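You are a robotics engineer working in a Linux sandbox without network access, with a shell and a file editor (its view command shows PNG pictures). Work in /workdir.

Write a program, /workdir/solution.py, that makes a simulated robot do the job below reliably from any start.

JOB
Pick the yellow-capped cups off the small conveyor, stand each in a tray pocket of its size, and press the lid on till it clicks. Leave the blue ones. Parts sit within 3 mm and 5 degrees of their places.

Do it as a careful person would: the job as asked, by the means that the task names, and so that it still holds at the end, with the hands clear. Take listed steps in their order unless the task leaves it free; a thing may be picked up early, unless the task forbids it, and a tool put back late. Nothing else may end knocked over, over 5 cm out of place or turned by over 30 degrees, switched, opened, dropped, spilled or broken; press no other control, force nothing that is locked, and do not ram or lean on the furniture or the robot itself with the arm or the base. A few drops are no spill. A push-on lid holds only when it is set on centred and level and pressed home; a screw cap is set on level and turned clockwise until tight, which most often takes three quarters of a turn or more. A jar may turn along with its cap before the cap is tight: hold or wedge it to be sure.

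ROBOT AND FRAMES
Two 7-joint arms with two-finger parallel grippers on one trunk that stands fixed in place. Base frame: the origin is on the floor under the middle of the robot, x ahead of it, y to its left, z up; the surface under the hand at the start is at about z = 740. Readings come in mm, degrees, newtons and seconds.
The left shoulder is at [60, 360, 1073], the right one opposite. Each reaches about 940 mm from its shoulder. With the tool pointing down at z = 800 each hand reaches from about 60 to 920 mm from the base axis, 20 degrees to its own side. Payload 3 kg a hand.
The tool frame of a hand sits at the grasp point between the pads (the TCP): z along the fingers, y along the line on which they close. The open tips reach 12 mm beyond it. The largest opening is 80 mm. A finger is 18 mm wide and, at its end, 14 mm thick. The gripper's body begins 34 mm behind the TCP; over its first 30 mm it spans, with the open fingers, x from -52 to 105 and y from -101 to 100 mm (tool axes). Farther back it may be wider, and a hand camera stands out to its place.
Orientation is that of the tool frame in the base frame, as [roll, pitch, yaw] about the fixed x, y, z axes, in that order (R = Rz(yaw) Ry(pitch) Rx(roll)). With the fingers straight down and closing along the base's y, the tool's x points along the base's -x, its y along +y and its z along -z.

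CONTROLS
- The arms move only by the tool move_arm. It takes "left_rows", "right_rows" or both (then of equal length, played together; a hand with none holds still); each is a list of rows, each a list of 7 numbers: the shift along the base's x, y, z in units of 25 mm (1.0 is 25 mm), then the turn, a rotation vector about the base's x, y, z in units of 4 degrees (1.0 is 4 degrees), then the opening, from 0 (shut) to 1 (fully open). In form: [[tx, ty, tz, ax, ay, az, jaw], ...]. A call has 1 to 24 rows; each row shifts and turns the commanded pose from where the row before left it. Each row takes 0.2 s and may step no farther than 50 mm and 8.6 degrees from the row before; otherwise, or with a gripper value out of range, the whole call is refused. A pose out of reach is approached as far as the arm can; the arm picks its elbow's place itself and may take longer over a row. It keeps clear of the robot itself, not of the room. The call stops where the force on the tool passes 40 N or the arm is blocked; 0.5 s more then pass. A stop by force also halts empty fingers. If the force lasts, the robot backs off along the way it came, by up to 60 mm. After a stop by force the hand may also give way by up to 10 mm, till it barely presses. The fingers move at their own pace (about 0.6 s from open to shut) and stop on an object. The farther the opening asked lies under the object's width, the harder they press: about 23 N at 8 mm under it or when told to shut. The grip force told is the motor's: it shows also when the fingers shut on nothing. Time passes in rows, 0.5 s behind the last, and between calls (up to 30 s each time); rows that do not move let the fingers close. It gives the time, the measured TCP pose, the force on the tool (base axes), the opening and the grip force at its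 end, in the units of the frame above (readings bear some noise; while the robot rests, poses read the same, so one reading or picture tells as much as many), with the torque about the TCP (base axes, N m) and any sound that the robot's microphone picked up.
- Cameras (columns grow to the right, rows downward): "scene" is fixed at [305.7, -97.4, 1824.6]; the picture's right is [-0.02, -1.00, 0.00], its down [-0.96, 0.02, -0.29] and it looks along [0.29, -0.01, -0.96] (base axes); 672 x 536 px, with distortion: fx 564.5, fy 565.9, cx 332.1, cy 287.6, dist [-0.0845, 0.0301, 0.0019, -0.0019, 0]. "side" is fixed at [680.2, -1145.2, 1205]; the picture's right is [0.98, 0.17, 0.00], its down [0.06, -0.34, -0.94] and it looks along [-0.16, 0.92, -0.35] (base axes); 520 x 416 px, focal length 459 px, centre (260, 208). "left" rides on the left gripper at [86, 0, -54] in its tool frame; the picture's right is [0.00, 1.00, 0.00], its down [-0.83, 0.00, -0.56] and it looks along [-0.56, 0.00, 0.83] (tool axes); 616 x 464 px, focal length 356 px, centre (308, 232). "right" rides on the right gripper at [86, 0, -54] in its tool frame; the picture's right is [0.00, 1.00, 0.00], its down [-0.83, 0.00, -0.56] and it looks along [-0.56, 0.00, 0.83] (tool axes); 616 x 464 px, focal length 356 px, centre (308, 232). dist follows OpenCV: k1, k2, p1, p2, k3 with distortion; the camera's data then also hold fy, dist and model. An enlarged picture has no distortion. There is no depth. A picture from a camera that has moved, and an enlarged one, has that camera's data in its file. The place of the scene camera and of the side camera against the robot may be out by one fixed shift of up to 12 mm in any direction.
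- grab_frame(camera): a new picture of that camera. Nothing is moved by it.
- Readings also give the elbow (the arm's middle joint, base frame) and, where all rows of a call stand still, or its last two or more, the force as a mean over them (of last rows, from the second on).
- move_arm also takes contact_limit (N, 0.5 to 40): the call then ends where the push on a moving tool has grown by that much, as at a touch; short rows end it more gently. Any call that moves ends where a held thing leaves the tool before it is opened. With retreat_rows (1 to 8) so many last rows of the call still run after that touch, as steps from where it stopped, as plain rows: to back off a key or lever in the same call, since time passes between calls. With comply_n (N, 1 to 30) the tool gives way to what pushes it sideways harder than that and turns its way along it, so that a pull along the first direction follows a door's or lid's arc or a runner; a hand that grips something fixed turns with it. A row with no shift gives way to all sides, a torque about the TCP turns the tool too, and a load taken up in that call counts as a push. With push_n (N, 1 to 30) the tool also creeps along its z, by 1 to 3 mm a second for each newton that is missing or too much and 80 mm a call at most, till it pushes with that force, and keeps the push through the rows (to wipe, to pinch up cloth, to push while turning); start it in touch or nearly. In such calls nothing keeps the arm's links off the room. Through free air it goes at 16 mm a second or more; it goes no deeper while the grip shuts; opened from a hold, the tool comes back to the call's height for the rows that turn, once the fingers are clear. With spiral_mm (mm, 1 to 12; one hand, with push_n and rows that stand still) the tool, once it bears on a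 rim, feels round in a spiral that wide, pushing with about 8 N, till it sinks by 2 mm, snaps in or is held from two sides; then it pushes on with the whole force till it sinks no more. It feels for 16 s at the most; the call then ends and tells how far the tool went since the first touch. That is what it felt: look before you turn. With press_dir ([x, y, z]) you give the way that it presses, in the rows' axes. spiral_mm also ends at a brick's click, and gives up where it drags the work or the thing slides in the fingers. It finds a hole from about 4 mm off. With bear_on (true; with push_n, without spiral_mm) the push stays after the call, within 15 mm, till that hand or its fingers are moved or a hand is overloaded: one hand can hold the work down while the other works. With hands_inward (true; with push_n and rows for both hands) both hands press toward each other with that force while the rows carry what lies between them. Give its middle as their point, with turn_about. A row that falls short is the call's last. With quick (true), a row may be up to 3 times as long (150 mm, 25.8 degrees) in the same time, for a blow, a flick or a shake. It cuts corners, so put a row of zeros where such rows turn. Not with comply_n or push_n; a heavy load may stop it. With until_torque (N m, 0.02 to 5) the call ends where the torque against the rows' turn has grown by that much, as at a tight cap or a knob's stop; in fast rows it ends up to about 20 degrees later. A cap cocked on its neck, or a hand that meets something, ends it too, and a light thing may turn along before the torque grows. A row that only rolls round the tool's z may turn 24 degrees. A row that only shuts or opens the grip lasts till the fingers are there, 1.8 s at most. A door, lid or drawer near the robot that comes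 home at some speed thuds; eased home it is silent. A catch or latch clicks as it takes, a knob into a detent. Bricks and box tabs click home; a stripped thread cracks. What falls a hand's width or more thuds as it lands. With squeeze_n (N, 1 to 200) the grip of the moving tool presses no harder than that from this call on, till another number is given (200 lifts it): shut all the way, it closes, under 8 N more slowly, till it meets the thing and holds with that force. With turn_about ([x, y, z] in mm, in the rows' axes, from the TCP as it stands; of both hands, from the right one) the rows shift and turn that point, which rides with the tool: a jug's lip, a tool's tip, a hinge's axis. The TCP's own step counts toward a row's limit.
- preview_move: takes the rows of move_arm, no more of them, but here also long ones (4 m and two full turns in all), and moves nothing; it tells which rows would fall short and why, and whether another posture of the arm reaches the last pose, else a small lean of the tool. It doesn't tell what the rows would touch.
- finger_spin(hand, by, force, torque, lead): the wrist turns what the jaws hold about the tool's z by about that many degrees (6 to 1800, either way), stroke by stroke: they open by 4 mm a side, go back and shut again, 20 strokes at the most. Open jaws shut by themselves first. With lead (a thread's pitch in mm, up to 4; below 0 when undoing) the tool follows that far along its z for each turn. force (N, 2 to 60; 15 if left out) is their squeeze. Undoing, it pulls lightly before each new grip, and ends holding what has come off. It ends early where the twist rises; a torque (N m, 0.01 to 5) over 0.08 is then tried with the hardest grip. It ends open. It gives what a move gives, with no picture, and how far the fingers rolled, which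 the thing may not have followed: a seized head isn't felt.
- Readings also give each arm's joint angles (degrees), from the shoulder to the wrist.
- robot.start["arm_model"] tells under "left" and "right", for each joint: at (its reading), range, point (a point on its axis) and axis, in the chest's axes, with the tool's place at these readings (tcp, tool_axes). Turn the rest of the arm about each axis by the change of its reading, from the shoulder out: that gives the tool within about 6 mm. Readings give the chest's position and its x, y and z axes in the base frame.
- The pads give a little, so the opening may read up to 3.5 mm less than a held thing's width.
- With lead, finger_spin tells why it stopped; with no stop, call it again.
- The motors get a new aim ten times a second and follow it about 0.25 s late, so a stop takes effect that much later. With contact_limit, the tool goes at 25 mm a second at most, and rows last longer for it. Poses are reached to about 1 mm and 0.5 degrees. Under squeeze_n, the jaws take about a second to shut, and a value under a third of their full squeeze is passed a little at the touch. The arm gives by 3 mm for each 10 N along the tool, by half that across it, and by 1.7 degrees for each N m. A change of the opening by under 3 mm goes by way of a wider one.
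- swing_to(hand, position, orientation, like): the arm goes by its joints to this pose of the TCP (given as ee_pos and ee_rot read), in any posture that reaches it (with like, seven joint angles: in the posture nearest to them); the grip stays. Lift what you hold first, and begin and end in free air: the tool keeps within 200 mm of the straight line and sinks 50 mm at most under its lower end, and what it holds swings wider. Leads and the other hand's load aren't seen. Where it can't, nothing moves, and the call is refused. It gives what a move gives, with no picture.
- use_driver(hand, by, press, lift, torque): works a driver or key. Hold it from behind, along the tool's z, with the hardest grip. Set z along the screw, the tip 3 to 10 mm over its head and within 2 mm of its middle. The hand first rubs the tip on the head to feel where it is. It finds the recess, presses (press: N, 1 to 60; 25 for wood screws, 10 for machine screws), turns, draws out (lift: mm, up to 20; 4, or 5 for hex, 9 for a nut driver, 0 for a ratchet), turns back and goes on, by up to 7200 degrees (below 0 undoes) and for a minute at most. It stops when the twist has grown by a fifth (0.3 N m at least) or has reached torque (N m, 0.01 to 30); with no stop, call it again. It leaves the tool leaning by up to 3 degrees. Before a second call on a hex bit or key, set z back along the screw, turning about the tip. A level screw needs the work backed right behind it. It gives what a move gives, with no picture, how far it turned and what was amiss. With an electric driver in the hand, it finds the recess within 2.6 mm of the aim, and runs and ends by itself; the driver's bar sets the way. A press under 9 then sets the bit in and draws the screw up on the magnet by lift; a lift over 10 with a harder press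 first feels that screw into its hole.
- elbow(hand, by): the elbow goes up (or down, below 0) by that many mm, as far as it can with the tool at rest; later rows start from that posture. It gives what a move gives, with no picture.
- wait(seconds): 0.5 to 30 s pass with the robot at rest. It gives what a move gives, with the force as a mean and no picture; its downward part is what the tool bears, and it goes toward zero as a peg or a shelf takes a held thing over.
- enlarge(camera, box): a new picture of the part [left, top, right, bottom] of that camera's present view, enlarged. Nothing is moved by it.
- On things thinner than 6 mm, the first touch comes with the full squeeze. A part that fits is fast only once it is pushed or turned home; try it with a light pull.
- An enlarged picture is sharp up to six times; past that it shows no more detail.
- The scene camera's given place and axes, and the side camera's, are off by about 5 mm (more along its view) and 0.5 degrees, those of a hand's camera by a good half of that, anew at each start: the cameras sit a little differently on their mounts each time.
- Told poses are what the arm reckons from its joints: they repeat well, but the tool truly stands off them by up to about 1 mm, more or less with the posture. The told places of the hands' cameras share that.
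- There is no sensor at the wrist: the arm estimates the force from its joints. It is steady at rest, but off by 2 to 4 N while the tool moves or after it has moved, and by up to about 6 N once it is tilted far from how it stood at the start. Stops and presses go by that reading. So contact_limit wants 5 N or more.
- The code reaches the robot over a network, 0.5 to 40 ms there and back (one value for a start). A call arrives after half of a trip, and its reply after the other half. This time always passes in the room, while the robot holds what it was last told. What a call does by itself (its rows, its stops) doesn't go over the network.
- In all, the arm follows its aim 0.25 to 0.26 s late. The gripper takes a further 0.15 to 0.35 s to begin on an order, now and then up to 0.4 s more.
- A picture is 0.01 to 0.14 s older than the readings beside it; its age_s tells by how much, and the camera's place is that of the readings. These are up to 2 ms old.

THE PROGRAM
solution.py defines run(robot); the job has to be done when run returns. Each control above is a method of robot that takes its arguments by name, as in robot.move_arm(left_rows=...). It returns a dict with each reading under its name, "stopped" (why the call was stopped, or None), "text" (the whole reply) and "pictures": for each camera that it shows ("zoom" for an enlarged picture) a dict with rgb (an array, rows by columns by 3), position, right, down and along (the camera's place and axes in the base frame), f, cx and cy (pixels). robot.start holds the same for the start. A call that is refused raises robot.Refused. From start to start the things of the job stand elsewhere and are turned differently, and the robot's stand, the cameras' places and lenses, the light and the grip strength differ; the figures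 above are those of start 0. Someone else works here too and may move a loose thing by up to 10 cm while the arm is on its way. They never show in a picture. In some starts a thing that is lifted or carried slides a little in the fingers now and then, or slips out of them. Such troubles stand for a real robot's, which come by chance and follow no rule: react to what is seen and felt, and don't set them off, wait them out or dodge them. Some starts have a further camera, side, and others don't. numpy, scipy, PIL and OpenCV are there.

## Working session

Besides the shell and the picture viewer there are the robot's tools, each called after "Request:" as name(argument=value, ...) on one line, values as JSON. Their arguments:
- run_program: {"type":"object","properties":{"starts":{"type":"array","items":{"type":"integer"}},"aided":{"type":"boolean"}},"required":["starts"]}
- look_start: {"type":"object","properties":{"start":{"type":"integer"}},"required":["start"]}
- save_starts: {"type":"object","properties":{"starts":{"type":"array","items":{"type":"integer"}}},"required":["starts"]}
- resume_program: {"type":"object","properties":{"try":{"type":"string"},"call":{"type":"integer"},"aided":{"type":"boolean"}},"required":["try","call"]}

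Start 0 reads:
time: 0.0
left_ee_pos: [476.6, 190.6, 1071.2]
left_ee_rot: [180.0, 0.0, 179.9]
left_wrist_force: [0.0, 0.0, 0.0]
left_wrist_torque: [0.0, 0.0, 0.0]
left_opening: 80.0
left_grasp_force: 0.1
left_joint angles: [12.4, -17.0, 9.2, 136.8, 3.1, 60.0, 19.6]
left_elbow: [43.1, 350.1, 1398.9]
right_ee_pos: [340.0, -673.0, 1059.2]
right_ee_rot: [-179.9, 0.0, 180.0]
right_wrist_force: [0.0, 0.0, 0.0]
right_wrist_torque: [0.0, 0.0, 0.0]
right_opening: 80.0
right_grasp_force: 0.1
right_joint angles: [-48.0, -21.4, -0.1, 143.0, -0.1, 58.3, -48.1]
right_elbow: [34.1, -332.2, 1396.9]
chest position: [0.2, -0.0, 1072.9]
chest axes: [[1.0, -0.0004, 0.0], [0.0004, 1.0, 0.0], [0.0, 0.0, 1.0]]
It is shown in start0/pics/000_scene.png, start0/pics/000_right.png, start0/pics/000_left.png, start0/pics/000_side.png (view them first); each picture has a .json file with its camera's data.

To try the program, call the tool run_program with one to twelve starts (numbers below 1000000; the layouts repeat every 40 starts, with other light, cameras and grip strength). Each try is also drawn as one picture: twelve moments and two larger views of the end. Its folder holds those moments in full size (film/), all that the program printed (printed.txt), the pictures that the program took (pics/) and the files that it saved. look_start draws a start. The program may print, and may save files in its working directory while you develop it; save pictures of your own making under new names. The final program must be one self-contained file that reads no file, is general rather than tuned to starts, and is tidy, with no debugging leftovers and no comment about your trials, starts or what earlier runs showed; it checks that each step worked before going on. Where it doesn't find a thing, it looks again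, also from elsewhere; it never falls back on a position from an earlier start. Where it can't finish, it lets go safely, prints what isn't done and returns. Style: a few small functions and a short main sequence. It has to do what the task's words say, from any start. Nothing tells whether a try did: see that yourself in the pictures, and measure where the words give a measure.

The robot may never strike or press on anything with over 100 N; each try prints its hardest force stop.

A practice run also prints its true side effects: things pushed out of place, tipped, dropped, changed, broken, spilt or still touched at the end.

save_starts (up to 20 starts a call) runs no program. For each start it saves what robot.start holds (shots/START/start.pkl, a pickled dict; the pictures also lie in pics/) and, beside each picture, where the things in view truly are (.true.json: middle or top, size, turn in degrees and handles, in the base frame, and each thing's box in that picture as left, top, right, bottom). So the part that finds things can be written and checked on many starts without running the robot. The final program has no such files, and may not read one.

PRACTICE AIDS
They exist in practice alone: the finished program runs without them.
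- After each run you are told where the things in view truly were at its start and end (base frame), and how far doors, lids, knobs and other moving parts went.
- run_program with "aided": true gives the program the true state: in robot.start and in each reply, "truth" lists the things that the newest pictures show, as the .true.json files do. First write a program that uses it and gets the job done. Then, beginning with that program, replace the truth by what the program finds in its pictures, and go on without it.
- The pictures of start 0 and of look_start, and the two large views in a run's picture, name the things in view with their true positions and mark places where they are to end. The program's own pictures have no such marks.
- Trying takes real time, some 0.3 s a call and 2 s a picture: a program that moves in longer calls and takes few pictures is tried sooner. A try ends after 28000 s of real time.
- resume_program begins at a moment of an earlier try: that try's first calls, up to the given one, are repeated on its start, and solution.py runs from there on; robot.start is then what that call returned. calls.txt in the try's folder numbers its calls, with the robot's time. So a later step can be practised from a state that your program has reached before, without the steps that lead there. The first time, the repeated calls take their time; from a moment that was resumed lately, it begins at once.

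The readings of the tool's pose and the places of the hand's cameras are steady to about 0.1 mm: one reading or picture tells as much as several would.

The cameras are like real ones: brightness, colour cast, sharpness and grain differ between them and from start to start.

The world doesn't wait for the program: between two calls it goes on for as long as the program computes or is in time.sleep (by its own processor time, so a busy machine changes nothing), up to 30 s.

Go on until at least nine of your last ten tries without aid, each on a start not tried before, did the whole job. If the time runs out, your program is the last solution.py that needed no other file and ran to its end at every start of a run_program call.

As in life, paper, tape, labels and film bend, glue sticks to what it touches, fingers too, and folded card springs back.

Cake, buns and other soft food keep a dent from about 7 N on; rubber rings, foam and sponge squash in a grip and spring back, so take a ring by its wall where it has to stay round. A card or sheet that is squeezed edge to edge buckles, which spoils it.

```bash
cd /workdir; ls -laR . | head -50; cat start0/pics/*.json
```

```text
.:
total 16
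drwxr-xr-x  4 agent agent 4096 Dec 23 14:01 .
drwxr-xr-x 22 root  root  4096 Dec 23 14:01 ..
drwxr-xr-x  2 agent agent 4096 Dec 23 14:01 pics
drwxr-xr-x  3 agent agent 4096 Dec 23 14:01 start0

./pics:
total 8
drwxr-xr-x 2 agent agent 4096 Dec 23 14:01 .
drwxr-xr-x 4 agent agent 4096 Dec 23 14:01 ..

./start0:
total 12
drwxr-xr-x 3 agent agent 4096 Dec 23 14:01 .
drwxr-xr-x 4 agent agent 4096 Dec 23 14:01 ..
drwxr-xr-x 2 agent agent 4096 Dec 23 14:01 pics

./start0/pics:
total 1468
drwxr-xr-x 2 agent agent   4096 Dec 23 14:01 .
drwxr-xr-x 3 agent agent   4096 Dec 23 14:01 ..
-rw-r--r-- 1 agent agent    193 Jan  1  1970 000_left.json
-rw-r--r-- 1 agent agent 410350 Jan  1  1970 000_left.png
-rw-r--r-- 1 agent agent    194 Jan  1  1970 000_right.json
-rw-r--r-- 1 agent agent 311693 Jan  1  1970 000_right.png
-rw-r--r-- 1 agent agent    276 Jan  1  1970 000_scene.json
-rw-r--r-- 1 agent agent 410607 Jan  1  1970 000_scene.png
-rw-r--r-- 1 agent agent    195 Jan  1  1970 000_side.json
-rw-r--r-- 1 agent agent 335484 Jan  1  1970 000_side.png
{"position": [388.8, 190.6, 1125.7], "right": [-0.0002, 1.0, -0.0004], "down": [0.8271, 0.0004, 0.562], "along": [0.562, -0.0002, -0.8271], "f": 356.5, "cx": 308.0, "cy": 232.0, "age_s": 0.043}{"position": [252.8, -672.8, 1114.2], "right": [-0.0019, 1.0, -0.0019], "down": [0.827, 0.0027, 0.5624], "along": [0.5624, -0.0005, -0.827], "f": 356.5, "cx": 308.0, "cy": 232.0, "age_s": 0.045}{"position": [305.7, -97.4, 1824.6], "right": [-0.0224, -0.9997, 0.0], "down": [-0.9575, 0.0215, -0.2877], "along": [0.2876, -0.0064, -0.9577], "f": 564.5, "cx": 332.1, "cy": 287.6, "fy": 565.9, "dist": [-0.0845, 0.0301, 0.0019, -0.0019, 0], "model": "radial", "age_s": 0.035}{"position": [680.2, -1145.2, 1205.0], "right": [0.9846, 0.175, 0.0], "down": [0.0607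, -0.3416, -0.9379], "along": [-0.1641, 0.9234, -0.347], "f": 459.4, "cx": 260.0, "cy": 208.0, "age_s": 0.015}
```

View /workdir/start0/pics/000_scene.png

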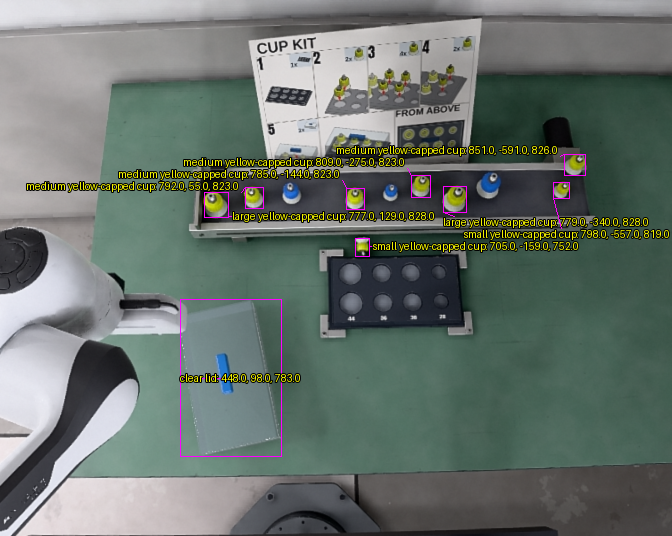

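View /workdir/start0/pics/000_right.png

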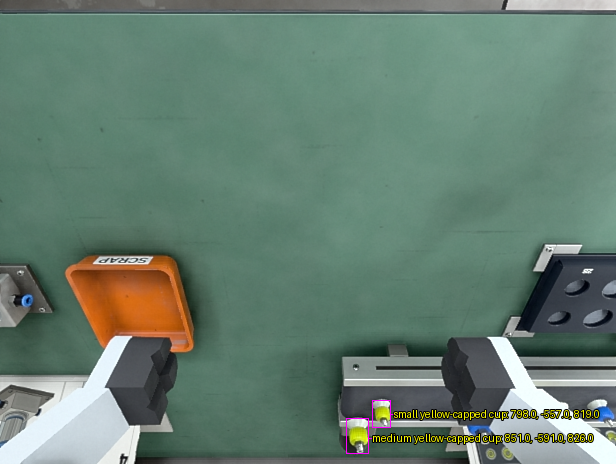

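View /workdir/start0/pics/000_left.png

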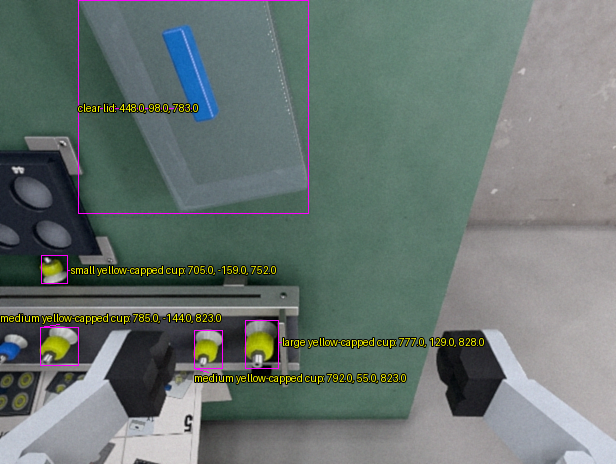

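View /workdir/start0/pics/000_side.png

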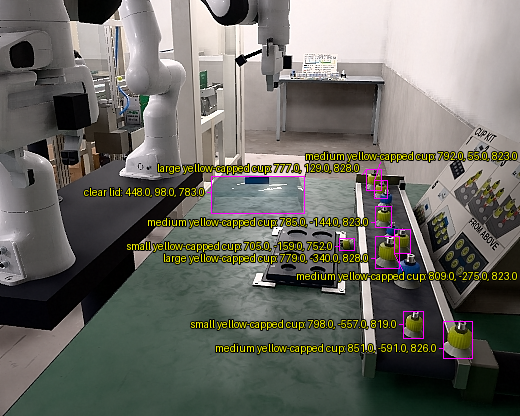

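Request:
save_starts(starts=[0,1,2,3,4,5,6,7,8,9,10,11,12,13,14,15,16,17,18,19])

```text
shots/0: start.pkl, pics/000_scene.true.json, pics/000_right.true.json, pics/000_left.true.json, pics/000_side.true.json
shots/1: start.pkl, pics/000_scene.true.json, pics/000_right.true.json, pics/000_left.true.json, pics/000_side.true.json
shots/2: start.pkl, pics/000_scene.true.json, pics/000_right.true.json, pics/000_left.true.json, pics/000_side.true.json
shots/3: start.pkl, pics/000_scene.true.json, pics/000_right.true.json, pics/000_left.true.json, pics/000_side.true.json
shots/4: start.pkl, pics/000_scene.true.json, pics/000_right.true.json, pics/000_left.true.json, pics/000_side.true.json
shots/5: start.pkl, pics/000_scene.true.json, pics/000_right.true.json, pics/000_left.true.json, pics/000_side.true.json
shots/6: start.pkl, pics/000_scene.true.json, pics/000_right.true.json, pics/000_left.true.json, pics/000_side.true.json
shots/7: start.pkl, pics/000_scene.true.json, pics/000_right.true.json, pics/000_left.true.json, pics/000_side.true.json
shots/8: start.pkl, pics/000_scene.true.json, pics/000_right.true.json, pics/000_left.true.json, pics/000_side.true.json
shots/9: start.pkl, pics/000_scene.true.json, pics/000_right.true.json, pics/000_left.true.json, pics/000_side.true.json
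shots/10: start.pkl, pics/000_scene.true.json, pics/000_right.true.json, pics/000_left.true.json, pics/000_side.true.json
shots/11: start.pkl, pics/000_scene.true.json, pics/000_right.true.json, pics/000_left.true.json, pics/000_side.true.json
shots/12: start.pkl, pics/000_scene.true.json, pics/000_right.true.json, pics/000_left.true.json, pics/000_side.true.json
shots/13: start.pkl, pics/000_scene.true.json, pics/000_right.true.json, pics/000_left.true.json, pics/000_side.true.json
shots/14: start.pkl, pics/000_scene.true.json, pics/000_right.true.json, pics/000_left.true.json, pics/000_side.true.json
shots/15: start.pkl, pics/000_scene.true.json, pics/000_right.true.json, pics/000_left.true.json, pics/000_side.true.json
shots/16: start.pkl, pics/000_scene.true.json, pics/000_right.true.json, pics/000_left.true.json, pics/000_side.true.json
shots/17: start.pkl, pics/000_scene.true.json, pics/000_right.true.json, pics/000_left.true.json, pics/000_side.true.json
shots/18: start.pkl, pics/000_scene.true.json, pics/000_right.true.json, pics/000_left.true.json, pics/000_side.true.json
shots/19: start.pkl, pics/000_scene.true.json, pics/000_right.true.json, pics/000_left.true.json, pics/000_side.true.json
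```

```bash
cd /workdir; nproc; free -g; python3 -c "import cv2,scipy,numpy;print(cv2.__version__,scipy.__version__,numpy.__version__)"; pip list 2>/dev/null | head -80
```

```text
2
               total        used        free      shared  buff/cache   available
Mem:               3           0           3           0           0           3
Swap:              0           0           0
4.12.0 1.16.1 2.3.5
```

Request:
save_starts(starts=[20,21,22,23,24,25,26,27,28,29])

```text
shots/20: start.pkl, pics/000_scene.true.json, pics/000_right.true.json, pics/000_left.true.json, pics/000_side.true.json
shots/21: start.pkl, pics/000_scene.true.json, pics/000_right.true.json, pics/000_left.true.json, pics/000_side.true.json
shots/22: start.pkl, pics/000_scene.true.json, pics/000_right.true.json, pics/000_left.true.json, pics/000_side.true.json
shots/23: start.pkl, pics/000_scene.true.json, pics/000_right.true.json, pics/000_left.true.json, pics/000_side.true.json
shots/24: start.pkl, pics/000_scene.true.json, pics/000_right.true.json, pics/000_left.true.json, pics/000_side.true.json
shots/25: start.pkl, pics/000_scene.true.json, pics/000_right.true.json, pics/000_left.true.json, pics/000_side.true.json
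shots/26: start.pkl, pics/000_scene.true.json, pics/000_right.true.json, pics/000_left.true.json, pics/000_side.true.json
shots/27: start.pkl, pics/000_scene.true.json, pics/000_right.true.json, pics/000_left.true.json, pics/000_side.true.json
shots/28: start.pkl, pics/000_scene.true.json, pics/000_right.true.json, pics/000_left.true.json, pics/000_side.true.json
shots/29: start.pkl, pics/000_scene.true.json, pics/000_right.true.json, pics/000_left.true.json, pics/000_side.true.json
```

```bash
cd /workdir; ls shots/0 shots/0/pics; cat shots/0/pics/000_scene.true.json; echo; python3 -c "
import pickle,pprint
s=pickle.load(open('shots/0/start.pkl','rb'))
for k,v in s.items():
    if k=='pictures':
        for c,p in v.items(): print(c,{a:(b.shape if a=='rgb' else b) for a,b in p.items()})
    else: print(k,':',v)
"
```

```text
shots/0:
pics
start.pkl

shots/0/pics:
000_left.json
000_left.png
000_left.true.json
000_right.json
000_right.png
000_right.true.json
000_scene.json
000_scene.png
000_scene.true.json
000_side.json
000_side.png
000_side.true.json
{"time_s": 0.0, "things": [{"name": "large yellow-capped cup", "centre": [777.0, 129.0, 828.0], "size": [44.0, 44.0, 53.0], "yaw": -73.0, "tilt": 0, "foot_top_z": [802.0, 855.0], "box": [204, 192, 228, 217]}, {"name": "large yellow-capped cup", "centre": [779.0, -340.0, 828.0], "size": [44.0, 44.0, 53.0], "yaw": -53.0, "tilt": 0, "foot_top_z": [802.0, 855.0], "box": [443, 186, 466, 212]}, {"name": "medium yellow-capped cup", "centre": [792.0, 55.0, 823.0], "size": [36.0, 36.0, 43.0], "yaw": 25.0, "tilt": 0, "foot_top_z": [802.0, 845.0], "box": [245, 187, 263, 208]}, {"name": "medium yellow-capped cup", "centre": [785.0, -144.0, 823.0], "size": [36.0, 36.0, 43.0], "yaw": 65.0, "tilt": 0, "foot_top_z": [802.0, 845.0], "box":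 [346, 188, 364, 209]}, {"name": "medium yellow-capped cup", "centre": [809.0, -275.0, 823.0], "size": [36.0, 36.0, 43.0], "yaw": 58.0, "tilt": 0, "foot_top_z": [802.0, 845.0], "box": [411, 175, 430, 197]}, {"name": "medium yellow-capped cup", "centre": [851.0, -591.0, 826.0], "size": [36.0, 36.0, 43.0], "yaw": 78.0, "tilt": 0, "foot_top_z": [805.0, 848.0], "box": [564, 154, 585, 175]}, {"name": "small yellow-capped cup", "centre": [705.0, -159.0, 752.0], "size": [28.0, 28.0, 33.0], "yaw": -57.0, "tilt": 97, "foot_top_z": [733.0, 770.0], "box": [355, 238, 369, 256]}, {"name": "small yellow-capped cup", "centre": [798.0, -557.0, 819.0], "size": [28.0, 28.0, 33.0], "yaw": 170.0, "tilt": 0, "foot_top_z": [802.0, 835.0], "box": [553, 182, 569, 198]}, {"name": "clear lid", "centre": [448.0, 98.0, 783.0], "size": [258.0, 142.0, 86.0], "yaw": -168.0, "tilt": 0, "foot_top_z": [740.0, 826.0], "box": [180, 299, 281, 456]}]}
stopped : None
text : time: 0.0
left_ee_pos: [476.6, 190.6, 1071.2]
left_ee_rot: [180.0, 0.0, 179.9]
left_wrist_force: [0.0, 0.0, 0.0]
left_wrist_torque: [0.0, 0.0, 0.0]
left_opening: 80.0
left_grasp_force: 0.1
left_joint angles: [12.4, -17.0, 9.2, 136.8, 3.1, 60.0, 19.6]
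left_elbow: [43.1, 350.1, 1398.9]
right_ee_pos: [340.0, -673.0, 1059.2]
right_ee_rot: [-179.9, 0.0, 180.0]
right_wrist_force: [0.0, 0.0, 0.0]
right_wrist_torque: [0.0, 0.0, 0.0]
right_opening: 80.0
right_grasp_force: 0.1
right_joint angles: [-48.0, -21.4, -0.1, 143.0, -0.1, 58.3, -48.1]
right_elbow: [34.1, -332.2, 1396.9]
chest position: [0.2, -0.0, 1072.9]
chest axes: [[1.0, -0.0004, 0.0], [0.0004, 1.0, 0.0], [0.0, 0.0, 1.0]]
time : 0.0
left_ee_pos : [476.6, 190.6, 1071.2]
left_ee_rot : [180.0, 0.0, 179.9]
left_wrist_force : [0.0, 0.0, 0.0]
left_wrist_torque : [0.0, 0.0, 0.0]
left_opening : 80.0
left_grasp_force : 0.1
left_joint angles : [12.4, -17.0, 9.2, 136.8, 3.1, 60.0, 19.6]
left_elbow : [43.1, 350.1, 1398.9]
right_ee_pos : [340.0, -673.0, 1059.2]
right_ee_rot : [-179.9, 0.0, 180.0]
right_wrist_force : [0.0, 0.0, 0.0]
right_wrist_torque : [0.0, 0.0, 0.0]
right_opening : 80.0
right_grasp_force : 0.1
right_joint angles : [-48.0, -21.4, -0.1, 143.0, -0.1, 58.3, -48.1]
right_elbow : [34.1, -332.2, 1396.9]
chest position : [0.2, -0.0, 1072.9]
chest axes : [[1.0, -0.0004, 0.0], [0.0004, 1.0, 0.0], [0.0, 0.0, 1.0]]
scene {'position': array([ 305.7,  -97.4, 1824.6]), 'right': array([-0.0224, -0.9997,  0.    ]), 'down': array([-0.9575,  0.0215, -0.2877]), 'along': array([ 0.2876, -0.0064, -0.9577]), 'f': 564.5, 'cx': 332.1, 'cy': 287.6, 'fy': 565.9, 'dist': array([-0.0845,  0.0301,  0.0019, -0.0019,  0.    ]), 'model': 'radial', 'age_s': 0.035, 'rgb': (536, 672, 3)}
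right {'position': array([ 252.8, -672.8, 1114.2]), 'right': array([-0.0019,  1.    , -0.0019]), 'down': array([0.827 , 0.0027, 0.5624]), 'along': array([ 5.624e-01, -5.000e-04, -8.270e-01]), 'f': 356.5, 'cx': 308.0, 'cy': 232.0, 'age_s': 0.045, 'rgb': (464, 616, 3)}
left {'position': array([ 388.8,  190.6, 1125.7]), 'right': array([-2.e-04,  1.e+00, -4.e-04]), 'down': array([8.271e-01, 4.000e-04, 5.620e-01]), 'along': array([ 5.620e-01, -2.000e-04, -8.271e-01]), 'f': 356.5, 'cx': 308.0, 'cy': 232.0, 'age_s': 0.043, 'rgb': (464, 616, 3)}
side {'position': array([  680.2, -1145.2,  1205. ]), 'right': array([0.9846, 0.175 , 0.    ]), 'down': array([ 0.0607, -0.3416, -0.9379]), 'along': array([-0.1641,  0.9234, -0.347 ]), 'f': 459.4, 'cx': 260.0, 'cy': 208.0, 'age_s': 0.015, 'rgb': (416, 520, 3)}
arm_model : {'left': {'at': [12.4, -16.96, 9.17, 136.8, 3.07, 60.0, 19.57], 'range': [[-164.0, 164.0], [-99.0, 99.0], [-164.0, 164.0], [6.0, 174.0], [-164.0, 164.0], [-33.0, 179.0], [-209.0, 119.0]], 'point': [[60.0, 360.0, 0.0], [60.0, 360.0, 0.0], [-30.0, 379.8, 302.3], [43.2, 350.2, 326.0], [393.7, 220.5, 205.3], [393.7, 220.5, 205.3], [476.6, 190.9, 98.3]], 'axis': [[0.0, 0.0, -1.0], [0.2148, 0.9767, 0.0], [0.2849, -0.0627, -0.9565], [0.3609, 0.9314, 0.0465], [-0.8156, 0.291, 0.5001], [0.3362, 0.9418, 0.0001], [0.0001, -0.0002, 1.0]], 'slides': [False, False, False, False, False, False, False], 'tcp': [476.6, 190.9, -1.7], 'tool_axes': [[-1.0, 0.0013, 0.0001], [0.0013, 1.0, 0.0002], [-0.0001, 0.0002, -1.0]]}, 'right': {'at': [-48.04, -21.39, -0.08, 143.04, -0.09, 58.27, -48.11], 'range': [[-164.0, 164.0], [-99.0, 99.0], [-164.0, 164.0], [6.0, 174.0], [-164.0, 164.0], [-33.0, 179.0], [-209.0, 119.0]], 'point': [[60.0, -360.0, 0.0], [60.0, -360.0, 0.0], [-17.0, -274.3, 294.2], [34.2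, -331.5, 324.3], [281.4, -607.1, 193.0], [281.4, -607.1, 193.0], [340.2, -672.7, 86.2]], 'axis': [[0.0, 0.0, 1.0], [0.7436, 0.6686, 0.0], [-0.2438, 0.2712, 0.9311], [0.7445, 0.6676, 0.0005], [0.5685, -0.6336, -0.5248], [0.744, 0.6682, -0.0008], [0.0003, -0.0016, -1.0]], 'slides': [False, False, False, False, False, False, False], 'tcp': [340.3, -672.9, -13.8], 'tool_axes': [[-1.0, -0.0006, -0.0003], [-0.0006, 1.0, -0.0016], [0.0003, -0.0016, -1.0]]}}
```

```bash
cd /workdir; mkdir -p w; cat > w/mont.py <<'E'
import sys,cv2,numpy as np
def mont(ims,cols,out,scale=1,labels=None):
    h=max(i.shape[0] for i in ims); w=max(i.shape[1] for i in ims)
    rows=(len(ims)+cols-1)//cols
    M=np.zeros((rows*h,cols*w,3),np.uint8)
    for k,i in enumerate(ims):
        i=i.copy()
        if labels: cv2.putText(i,str(labels[k]),(5,20),0,0.7,(0,0,255),2)
        M[k//cols*h:k//cols*h+i.shape[0],k%cols*w:k%cols*w+i.shape[1]]=i
    if scale!=1: M=cv2.resize(M,None,fx=scale,fy=scale,interpolation=cv2.INTER_AREA if scale<1 else cv2.INTER_CUBIC)
    cv2.imwrite(out,M)
if __name__=='__main__':
    fs=sys.argv[4:]
    mont([cv2.imread(f) for f in fs],int(sys.argv[2]),sys.argv[1],float(sys.argv[3]),[f.split('/')[1][-8:]+' '+f.split('/')[-1][:-4] for f in fs])
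E
python3 w/mont.py w/m1.png 3 1 shots/{0,1,2,3,4,5}/pics/000_scene.png
python3 w/mont.py w/m2.png 3 1 shots/{6,7,8,9,10,11}/pics/000_scene.png
python3 - <<'E'
import json,glob,pickle
for s in range(30):
    T={}
    for f in glob.glob(f'/workdir/shots/{s}/pics/*.true.json'):
        for t in json.load(open(f))['things']:
            T[(t['name'],tuple(t['centre']))]=t
    st=pickle.load(open(f'/workdir/shots/{s}/start.pkl','rb'))
    print(s,len(T),st['left_ee_pos'],st['right_ee_pos'],st['chest position'],list(st['pictures']))
    print('   ',' '.join(f"{t['name'][0]}{[int(c) for c in t['centre']]}"+(f"T{t['tilt']}" if t['tilt'] else '')+(f"{t['size']}y{t['yaw']}" if 'lid' in t['name'] else '') for t in T.values()).replace(', ',','))
E
```

```text
0 9 [476.6, 190.6, 1071.2] [340.0, -673.0, 1059.2] [0.2, -0.0, 1072.9] ['scene', 'right', 'left', 'side']
    l[777,129,828] l[779,-340,828] m[792,55,823] m[785,-144,823] m[809,-275,823] m[851,-591,826] s[705,-159,752]T97 s[798,-557,819] c[448,98,783][258.0,142.0,86.0]y-168.0
1 13 [549.5, 268.4, 998.1] [559.5, -185.1, 1050.5] [-0.1, -0.1, 1073.1] ['scene', 'right', 'left', 'side']
    l[758,272,828] l[729,-190,828] m[756,206,823] m[761,72,823] m[742,-1,823] m[761,-335,823] s[708,-122,819] s[766,-125,819] c[541,185,783][258.0,142.0,86.0]y-173.0 m[749,130,823] l[757,-260,828] b[565,-70,749] s[747,-65,819]
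2 13 [626.5, 234.4, 1014.6] [549.7, -233.0, 1093.2] [-0.2, 0.0, 1073.0] ['scene', 'right', 'left', 'side']
    l[747,144,828] l[729,-240,828] m[737,-55,823] m[720,10,823] m[746,-175,823] m[791,-472,826]T9 s[787,2,821]T8 s[726,-424,819] c[531,259,783][258.0,142.0,86.0]y-131.0 m[749,80,823] l[757,-310,828] s[747,-115,819] b[565,-120,749]
3 14 [601.9, 243.6, 1003.3] [570.2, -255.9, 1006.6] [-0.1, 0.0, 1072.9] ['scene', 'right', 'left', 'side']
    l[712,169,830]T5 l[729,-290,828] m[724,101,823] m[788,-31,826]T8 m[759,-225,823] m[728,-494,823] s[727,-77,819] s[700,-352,821]T10 c[425,126,783][258.0,142.0,86.0]y-20.0 b[565,-170,749] s[747,-165,819] l[757,-360,828] m[749,30,823] c[944,-172,873]
4 13 [595.2, 296.3, 994.9] [503.8, -274.1, 1075.1] [0.1, -0.2, 1072.9] ['scene', 'right', 'left', 'side']
    l[755,167,828] l[729,-290,828] m[753,105,823] m[717,-88,823] m[759,-225,823] m[749,-432,823] s[772,-103,819] s[715,-538,819] c[525,121,783][258.0,142.0,86.0]y178.0 b[565,-170,749] m[749,30,823] l[757,-360,828] s[747,-165,819]
5 13 [573.2, 224.5, 1021.1] [598.4, -325.2, 1026.4] [0.0, -0.2, 1073.1] ['scene', 'right', 'left', 'side']
    l[801,172,828] l[779,-240,828] m[796,17,823] m[779,-49,823] m[809,-175,823] m[771,-438,823] s[751,-159,821]T10 s[832,-386,820]T7 c[525,187,783][258.0,142.0,86.0]y-174.0 l[807,-310,828] m[799,80,823] b[615,-120,749] s[797,-115,819]
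6 13 [529.5, 272.7, 1032.1] [546.5, -195.3, 1067.6] [-0.0, 0.0, 1073.1] ['scene', 'right', 'left', 'side']
    l[734,163,828] l[747,-279,828] m[758,83,823] m[789,-101,826]T8 m[783,-215,825]T6 m[750,-426,823] s[722,-67,819] s[774,-492,819] c[541,165,783][258.0,142.0,86.0]y77.0 b[565,-170,749] s[747,-165,819] l[757,-360,828] m[749,30,823]
7 13 [525.9, 262.9, 994.9] [529.7, -223.9, 1087.5] [0.3, 0.0, 1073.0] ['scene', 'right', 'left', 'side']
    l[767,210,828] l[729,-240,828] m[757,145,823] m[760,15,823] m[763,-175,823] m[766,-56,823] s[707,-48,820]T7 s[719,-484,819] c[475,202,783][258.0,142.0,86.0]y-40.0 m[749,80,823] b[565,-120,749] l[757,-310,828] s[747,-115,819]
8 13 [600.6, 196.5, 1016.4] [541.9, -199.4, 1051.8] [0.1, -0.0, 1073.0] ['scene', 'right', 'left', 'side']
    l[721,176,828] l[729,-290,828] m[754,104,823] m[740,-107,823] m[759,-225,823] m[732,-482,823] s[699,-214,821]T11 s[790,-509,821]T10 c[538,163,783][258.0,142.0,86.0]y-113.0 m[749,30,823] b[565,-170,749] s[747,-165,819] l[757,-360,828]
9 14 [603.1, 279.7, 1030.5] [592.8, -232.7, 1060.9] [0.0, 0.0, 1072.9] ['scene', 'right', 'left', 'side']
    l[733,162,828] l[729,-290,828] m[753,95,823] m[772,-89,823] m[759,-225,823] m[736,-432,823] s[719,-31,819] s[703,-530,821]T8 c[505,139,783][258.0,142.0,86.0]y68.0 s[747,-165,819] l[757,-360,828] b[565,-170,749] m[749,30,823] c[954,-145,873]
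10 11 [620.9, 322.0, 1050.2] [371.9, -641.7, 1013.8] [-0.1, 0.1, 1072.9] ['scene', 'right', 'left', 'side']
    l[729,158,828] l[729,-290,828] m[746,92,823] m[781,-104,825]T6 m[741,-223,823] m[775,-442,823] s[801,54,822] s[715,-454,819] c[491,153,783][258.0,142.0,86.0]y42.0 m[749,30,823] s[570,-860,757]
11 10 [519.8, 173.9, 1016.6] [344.9, -668.5, 1062.9] [-0.0, -0.2, 1073.1] ['scene', 'right', 'left', 'side']
    l[803,129,828] l[779,-340,828] m[787,64,823] m[792,-82,823] m[809,-275,823] m[762,-559,823] s[796,-154,819] s[847,-538,822] c[566,129,783][258.0,142.0,86.0]y-121.0 m[799,-20,823]
12 13 [554.7, 139.1, 1058.3] [553.7, -340.4, 1059.3] [-0.1, -0.0, 1073.1] ['scene', 'right', 'left', 'side']
    l[733,117,828] l[765,-339,828] m[756,56,823] m[699,-231,826]T9 m[759,-275,823] m[736,-504,823] s[772,-150,819] s[828,-577,819] c[457,120,783][258.0,142.0,86.0]y-154.0 l[757,-410,828] b[565,-220,749] s[747,-215,819] m[749,-20,823]
13 13 [636.7, 203.8, 998.6] [561.8, -287.9, 1091.6] [0.0, 0.1, 1072.9] ['scene', 'right', 'left', 'side']
    l[795,124,828] l[779,-340,828] m[773,50,823] m[792,-84,823] m[809,-275,823] m[788,-578,823] s[790,-162,819] s[813,-517,819] c[503,97,783][258.0,142.0,86.0]y-159.0 m[799,-20,823] b[615,-220,749] s[797,-215,819] l[807,-410,828]
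14 14 [485.9, 247.5, 1064.0] [613.8, -219.1, 989.9] [-0.1, 0.0, 1073.0] ['scene', 'right', 'left', 'side']
    l[756,272,828] l[755,-187,828] m[749,200,823] m[770,70,823] m[772,-117,823] m[700,-345,826]T8 s[718,-6,819] s[761,-378,819] c[519,248,783][258.0,142.0,86.0]y70.0 l[757,-260,828] s[747,-65,819] b[565,-70,749] c[938,-140,873] m[749,130,823]
15 13 [636.0, 226.2, 994.9] [541.6, -327.6, 1059.7] [0.0, -0.1, 1073.0] ['scene', 'right', 'left', 'side']
    l[769,112,828] l[729,-290,828] m[705,103,825]T7 m[740,-56,823] m[748,-225,823] m[782,-459,825]T6 s[759,-114,819] s[725,-508,819] c[456,90,783][258.0,142.0,86.0]y4.0 m[749,30,823] l[757,-360,828] b[565,-170,749] s[747,-165,819]
16 13 [540.9, 130.8, 1049.3] [561.3, -332.9, 1089.1] [0.0, -0.2, 1073.1] ['scene', 'right', 'left', 'side']
    l[777,128,828] l[779,-340,828] m[785,44,823] m[816,-141,823] m[809,-275,823] m[786,-505,823] s[742,-222,822] s[823,-561,819] c[556,181,783][258.0,142.0,86.0]y167.0 b[615,-220,749] l[807,-410,828] m[799,-20,823] s[797,-215,819]
17 14 [560.9, 198.9, 1079.4] [621.0, -197.2, 1010.5] [0.2, -0.0, 1072.9] ['scene', 'right', 'left', 'side']
    l[749,150,828] l[764,-260,828] m[722,92,823] m[745,-33,823] m[770,-93,823] m[764,-440,823] s[714,-104,819] s[704,-432,820]T8 c[499,192,783][258.0,142.0,86.0]y70.0 s[747,-165,819] b[565,-170,749] l[757,-360,828] m[749,30,823] c[945,-159,873]
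18 14 [525.6, 229.5, 1003.5] [591.3, -302.8, 983.0] [0.0, -0.1, 1073.0] ['scene', 'right', 'left', 'side']
    l[821,119,828] l[818,-558,828] m[750,136,826]T8 m[783,-80,823] m[804,-295,823] m[770,-478,823] s[797,-148,819] s[753,-561,821]T8 c[481,51,783][258.0,142.0,86.0]y-163.0 b[615,-220,749] s[797,-215,819] l[807,-410,828] m[799,-20,823] c[977,-169,873]
19 13 [525.7, 155.6, 1011.2] [507.5, -258.3, 1081.3] [0.0, -0.1, 1072.9] ['scene', 'right', 'left', 'side']
    l[768,174,828] l[729,-290,828] m[724,91,823] m[786,99,825]T7 m[759,-225,823] m[834,-541,823] s[713,-88,819] s[761,-632,752]T97 c[473,170,783][258.0,142.0,86.0]y112.0 m[749,30,823] b[565,-170,749] s[747,-165,819] l[757,-360,828]
20 13 [590.2, 102.7, 1045.9] [483.0, -369.7, 998.2] [-0.1, -0.1, 1073.0] ['scene', 'right', 'left', 'side']
    l[714,46,830]T4 l[755,-385,828] m[781,12,825]T6 m[731,-134,823] m[753,-322,823] m[725,-540,823] s[722,-196,819] s[705,-632,820]T8 c[507,100,783][258.0,142.0,86.0]y-63.0 b[565,-270,749] m[749,-70,823] s[747,-265,819] l[757,-460,828]
21 14 [558.5, 385.5, 1038.6] [595.3, -209.0, 1043.3] [-0.0, -0.1, 1073.0] ['scene', 'right', 'left', 'side']
    l[760,206,828] l[732,-241,828] m[682,169,826] m[767,23,823] m[761,-174,823] m[774,-405,823] s[757,134,819] s[774,-503,819]T9 c[487,244,783][258.0,142.0,86.0]y77.0 s[747,-115,819] l[757,-310,828] b[565,-120,749] m[749,80,823] c[949,-154,873]
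22 13 [619.9, 243.1, 1048.8] [542.5, -215.0, 1087.5] [0.2, 0.1, 1072.8] ['scene', 'right', 'left', 'side']
    l[744,165,828] l[729,-290,828] m[738,90,823] m[736,-25,823] m[759,-225,823] m[749,-486,823] s[757,-104,819] s[712,-544,819] c[497,101,783][258.0,142.0,86.0]y177.0 m[749,30,823] b[565,-170,749] s[747,-165,819] l[757,-360,828]
23 13 [540.3, 157.6, 1051.5] [515.4, -373.9, 1085.5] [0.1, 0.0, 1072.9] ['scene', 'right', 'left', 'side']
    l[769,81,828] l[729,-390,828] m[766,14,823] m[729,-133,823] m[759,-325,823] m[755,-551,823] s[730,-190,819] s[788,-621,821]T9 c[474,39,783][258.0,142.0,86.0]y180.0 b[565,-270,749] l[757,-460,828] s[747,-265,819] m[749,-70,823]
24 11 [492.9, 238.1, 1004.2] [376.0, -636.5, 1008.6] [-0.0, -0.1, 1073.1] ['scene', 'right', 'left', 'side']
    l[794,208,828] l[822,-191,828] m[819,138,823] m[805,17,823] m[759,-239,825]T6 m[797,-425,823] s[772,-61,819] s[764,-167,819] c[538,214,783][258.0,142.0,86.0]y-146.0 m[799,80,823] s[620,-810,757]
25 14 [549.8, 349.5, 986.4] [602.5, -120.9, 1005.5] [-0.1, -0.1, 1073.0] ['scene', 'right', 'left', 'side']
    l[767,204,828] l[729,-190,828] m[701,244,826]T8 m[736,35,823] m[751,-125,823] m[749,-354,823] s[701,-38,821]T10 s[728,-449,819] c[453,294,783][258.0,142.0,86.0]y-60.0 s[747,-65,819] b[565,-70,749] l[757,-260,828] m[749,130,823] c[938,-83,873]
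26 14 [608.3, 319.3, 998.8] [586.9, -297.8, 986.6] [-0.1, -0.0, 1073.1] ['scene', 'right', 'left', 'side']
    l[710,174,830]T5 l[725,-523,828] m[729,99,823] m[752,-112,823] m[760,-244,823] m[732,-447,823] s[750,-27,819] s[784,-523,820]T7 c[388,195,783][258.0,142.0,86.0]y-119.0 l[757,-360,828] s[747,-165,819] b[565,-170,749] m[749,30,823] c[934,-129,873]
27 10 [570.6, 238.1, 1001.2] [348.4, -665.0, 1071.8] [0.2, 0.1, 1073.0] ['scene', 'right', 'left', 'side']
    l[805,169,828] l[778,-260,828] m[799,95,823] m[793,-40,823] m[824,-452,823] m[870,-537,826]T8 s[786,-104,819] s[807,-511,819] c[546,189,783][258.0,142.0,86.0]y149.0 m[799,30,823]
28 13 [582.0, 123.2, 1082.5] [520.2, -294.7, 1019.2] [-0.2, 0.1, 1073.0] ['scene', 'right', 'left', 'side']
    l[761,132,828] l[773,-344,828] m[741,59,823] m[751,-121,823] m[766,-280,823] m[718,-485,823] s[703,-295,821]T8 s[732,-539,819] c[540,126,783][258.0,142.0,86.0]y130.0 b[565,-220,749] s[747,-215,819] l[757,-410,828] m[749,-20,823]
29 11 [616.4, 185.4, 1053.3] [360.8, -653.1, 1013.2] [0.1, 0.0, 1072.9] ['scene', 'right', 'left', 'side']
    l[814,166,828] l[787,-230,828] m[776,90,823] m[834,86,825]T6 m[834,-298,825]T6 m[791,-471,823] s[756,-107,820]T7 s[789,-534,819] c[491,227,783][258.0,142.0,86.0]y42.0 m[799,30,823] s[620,-860,757]
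```

View /workdir/w/m1.png

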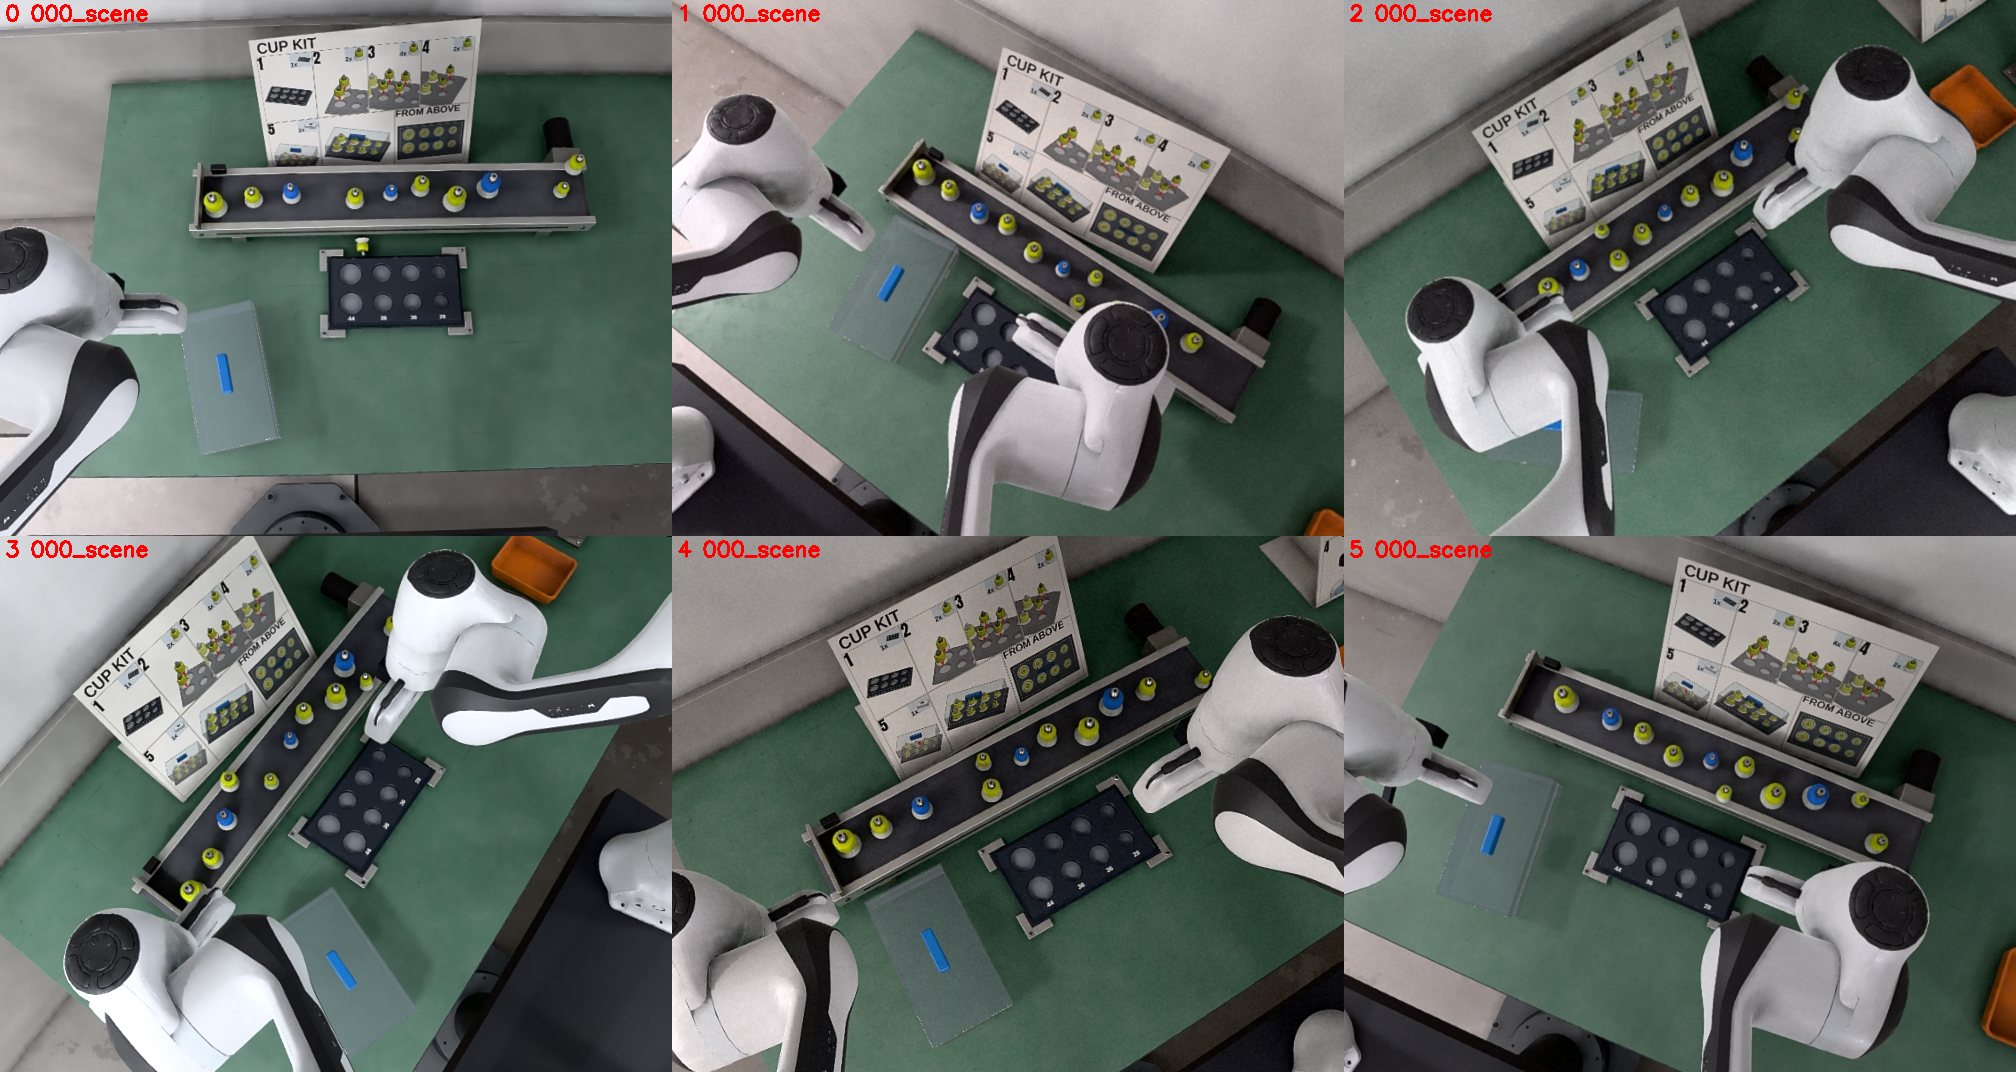

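```bash
cd /workdir; python3 - <<'E'
import json,glob,pickle
for s in (3,10,19):
    T={}
    for f in glob.glob(f'/workdir/shots/{s}/pics/*.true.json'):
        d=json.load(open(f)); print(f,[k for k in d])
        for t in d['things']:
            T[(t['name'],tuple(t['centre']))]=t
    for t in T.values(): print(s,t)
E
python3 w/mont.py w/m1.png 3 1 shots/{1,2,3}/pics/000_right.png shots/{1,2,3}/pics/000_left.png shots/{1,2,3}/pics/000_side.png
```

```text
/workdir/shots/3/pics/000_side.true.json ['time_s', 'things']
/workdir/shots/3/pics/000_scene.true.json ['time_s', 'things']
/workdir/shots/3/pics/000_right.true.json ['time_s', 'things']
/workdir/shots/3/pics/000_left.true.json ['time_s', 'things']
3 {'name': 'large yellow-capped cup', 'centre': [712.0, 169.0, 830.0], 'size': [44.0, 44.0, 53.0], 'yaw': -166.0, 'tilt': 5, 'foot_top_z': [802.0, 858.0], 'box': [193, 234, 248, 304]}
3 {'name': 'large yellow-capped cup', 'centre': [729.0, -290.0, 828.0], 'size': [44.0, 44.0, 53.0], 'yaw': -53.0, 'tilt': 0, 'foot_top_z': [802.0, 855.0]}
3 {'name': 'medium yellow-capped cup', 'centre': [724.0, 101.0, 823.0], 'size': [36.0, 36.0, 43.0], 'yaw': -22.0, 'tilt': 0, 'foot_top_z': [802.0, 845.0], 'box': [122, 249, 171, 302]}
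3 {'name': 'medium yellow-capped cup', 'centre': [788.0, -31.0, 826.0], 'size': [36.0, 36.0, 43.0], 'yaw': 165.0, 'tilt': 8, 'foot_top_z': [801.0, 850.0], 'box': [0, 303, 55, 352]}
3 {'name': 'medium yellow-capped cup', 'centre': [759.0, -225.0, 823.0], 'size': [36.0, 36.0, 43.0], 'yaw': 58.0, 'tilt': 0, 'foot_top_z': [802.0, 845.0]}
3 {'name': 'medium yellow-capped cup', 'centre': [728.0, -494.0, 823.0], 'size': [36.0, 36.0, 43.0], 'yaw': 90.0, 'tilt': 0, 'foot_top_z': [802.0, 845.0]}
3 {'name': 'small yellow-capped cup', 'centre': [727.0, -77.0, 819.0], 'size': [28.0, 28.0, 33.0], 'yaw': 128.0, 'tilt': 0, 'foot_top_z': [802.0, 835.0]}
3 {'name': 'small yellow-capped cup', 'centre': [700.0, -352.0, 821.0], 'size': [28.0, 28.0, 33.0], 'yaw': -83.0, 'tilt': 10, 'foot_top_z': [802.0, 840.0]}
3 {'name': 'clear lid', 'centre': [425.0, 126.0, 783.0], 'size': [258.0, 142.0, 86.0], 'yaw': -20.0, 'tilt': 0, 'foot_top_z': [740.0, 826.0], 'box': [0, 0, 199, 84]}
3 {'name': 'black pocket tray', 'centre': [565.0, -170.0, 749.0], 'size': [264.0, 148.0, 18.0], 'yaw': -90.0, 'tilt': 0, 'foot_top_z': [740.0, 758.0]}
3 {'name': 'small blue-capped cup', 'centre': [747.0, -165.0, 819.0], 'size': [28.0, 28.0, 33.0], 'yaw': -70.0, 'tilt': 0, 'foot_top_z': [802.0, 835.0]}
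3 {'name': 'large blue-capped cup', 'centre': [757.0, -360.0, 828.0], 'size': [44.0, 44.0, 53.0], 'yaw': -50.0, 'tilt': 0, 'foot_top_z': [802.0, 855.0]}
3 {'name': 'medium blue-capped cup', 'centre': [749.0, 30.0, 823.0], 'size': [36.0, 36.0, 43.0], 'yaw': -90.0, 'tilt': 0, 'foot_top_z': [802.0, 845.0], 'box': [50, 270, 103, 323]}
3 {'name': 'cup kit leaflet', 'centre': [944.0, -172.0, 873.0], 'size': [420.0, 193.0, 265.0], 'yaw': -94.0, 'tilt': 0, 'foot_top_z': [740.0, 1005.0], 'box': [0, 330, 173, 464]}
/workdir/shots/10/pics/000_side.true.json ['time_s', 'things']
/workdir/shots/10/pics/000_scene.true.json ['time_s', 'things']
/workdir/shots/10/pics/000_right.true.json ['time_s', 'things']
/workdir/shots/10/pics/000_left.true.json ['time_s', 'things']
10 {'name': 'large yellow-capped cup', 'centre': [729.0, 158.0, 828.0], 'size': [44.0, 44.0, 53.0], 'yaw': -157.0, 'tilt': 0, 'foot_top_z': [802.0, 855.0], 'box': [110, 209, 166, 266]}
10 {'name': 'large yellow-capped cup', 'centre': [729.0, -290.0, 828.0], 'size': [44.0, 44.0, 53.0], 'yaw': -53.0, 'tilt': 0, 'foot_top_z': [802.0, 855.0]}
10 {'name': 'medium yellow-capped cup', 'centre': [746.0, 92.0, 823.0], 'size': [36.0, 36.0, 43.0], 'yaw': -177.0, 'tilt': 0, 'foot_top_z': [802.0, 845.0], 'box': [53, 227, 102, 272]}
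10 {'name': 'medium yellow-capped cup', 'centre': [781.0, -104.0, 825.0], 'size': [36.0, 36.0, 43.0], 'yaw': 14.0, 'tilt': 6, 'foot_top_z': [802.0, 849.0]}
10 {'name': 'medium yellow-capped cup', 'centre': [741.0, -223.0, 823.0], 'size': [36.0, 36.0, 43.0], 'yaw': 63.0, 'tilt': 0, 'foot_top_z': [802.0, 845.0]}
10 {'name': 'medium yellow-capped cup', 'centre': [775.0, -442.0, 823.0], 'size': [36.0, 36.0, 43.0], 'yaw': 166.0, 'tilt': 0, 'foot_top_z': [802.0, 845.0]}
10 {'name': 'small yellow-capped cup', 'centre': [801.0, 54.0, 822.0], 'size': [28.0, 28.0, 33.0], 'yaw': 2.0, 'tilt': 0, 'foot_top_z': [805.0, 838.0], 'box': [43, 274, 79, 309]}
10 {'name': 'small yellow-capped cup', 'centre': [715.0, -454.0, 819.0], 'size': [28.0, 28.0, 33.0], 'yaw': -86.0, 'tilt': 0, 'foot_top_z': [802.0, 835.0]}
10 {'name': 'clear lid', 'centre': [491.0, 153.0, 783.0], 'size': [258.0, 142.0, 86.0], 'yaw': 42.0, 'tilt': 0, 'foot_top_z': [740.0, 826.0], 'box': [0, 0, 265, 131]}
10 {'name': 'medium blue-capped cup', 'centre': [749.0, 30.0, 823.0], 'size': [36.0, 36.0, 43.0], 'yaw': -90.0, 'tilt': 0, 'foot_top_z': [802.0, 845.0], 'box': [0, 230, 44, 274]}
10 {'name': 'scrap tray', 'centre': [570.0, -860.0, 757.0], 'size': [130.0, 160.0, 35.0], 'yaw': -90.0, 'tilt': 0, 'foot_top_z': [740.0, 775.0]}
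/workdir/shots/19/pics/000_side.true.json ['time_s', 'things']
/workdir/shots/19/pics/000_scene.true.json ['time_s', 'things']
/workdir/shots/19/pics/000_right.true.json ['time_s', 'things']
/workdir/shots/19/pics/000_left.true.json ['time_s', 'things']
19 {'name': 'large yellow-capped cup', 'centre': [768.0, 174.0, 828.0], 'size': [44.0, 44.0, 53.0], 'yaw': -112.0, 'tilt': 0, 'foot_top_z': [802.0, 855.0], 'box': [305, 332, 344, 391]}
19 {'name': 'large yellow-capped cup', 'centre': [729.0, -290.0, 828.0], 'size': [44.0, 44.0, 53.0], 'yaw': -53.0, 'tilt': 0, 'foot_top_z': [802.0, 855.0]}
19 {'name': 'medium yellow-capped cup', 'centre': [724.0, 91.0, 823.0], 'size': [36.0, 36.0, 43.0], 'yaw': -18.0, 'tilt': 0, 'foot_top_z': [802.0, 845.0], 'box': [229, 305, 264, 354]}
19 {'name': 'medium yellow-capped cup', 'centre': [786.0, 99.0, 825.0], 'size': [36.0, 36.0, 43.0], 'yaw': -53.0, 'tilt': 7, 'foot_top_z': [801.0, 850.0], 'box': [243, 347, 275, 393]}
19 {'name': 'medium yellow-capped cup', 'centre': [759.0, -225.0, 823.0], 'size': [36.0, 36.0, 43.0], 'yaw': 58.0, 'tilt': 0, 'foot_top_z': [802.0, 845.0]}
19 {'name': 'medium yellow-capped cup', 'centre': [834.0, -541.0, 823.0], 'size': [36.0, 36.0, 43.0], 'yaw': -10.0, 'tilt': 0, 'foot_top_z': [802.0, 845.0]}
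19 {'name': 'small yellow-capped cup', 'centre': [713.0, -88.0, 819.0], 'size': [28.0, 28.0, 33.0], 'yaw': -163.0, 'tilt': 0, 'foot_top_z': [802.0, 835.0], 'box': [50, 301, 88, 339]}
19 {'name': 'small yellow-capped cup', 'centre': [761.0, -632.0, 752.0], 'size': [28.0, 28.0, 33.0], 'yaw': -121.0, 'tilt': 97, 'foot_top_z': [733.0, 770.0]}
19 {'name': 'clear lid', 'centre': [473.0, 170.0, 783.0], 'size': [258.0, 142.0, 86.0], 'yaw': 112.0, 'tilt': 0, 'foot_top_z': [740.0, 826.0], 'box': [103, 0, 541, 201]}
19 {'name': 'medium blue-capped cup', 'centre': [749.0, 30.0, 823.0], 'size': [36.0, 36.0, 43.0], 'yaw': -90.0, 'tilt': 0, 'foot_top_z': [802.0, 845.0], 'box': [172, 322, 210, 371]}
19 {'name': 'black pocket tray', 'centre': [565.0, -170.0, 749.0], 'size': [264.0, 148.0, 18.0], 'yaw': -90.0, 'tilt': 0, 'foot_top_z': [740.0, 758.0], 'box': [0, 67, 125, 221]}
19 {'name': 'small blue-capped cup', 'centre': [747.0, -165.0, 819.0], 'size': [28.0, 28.0, 33.0], 'yaw': -70.0, 'tilt': 0, 'foot_top_z': [802.0, 835.0], 'box': [0, 324, 28, 357]}
19 {'name': 'large blue-capped cup', 'centre': [757.0, -360.0, 828.0], 'size': [44.0, 44.0, 53.0], 'yaw': -50.0, 'tilt': 0, 'foot_top_z': [802.0, 855.0]}
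```

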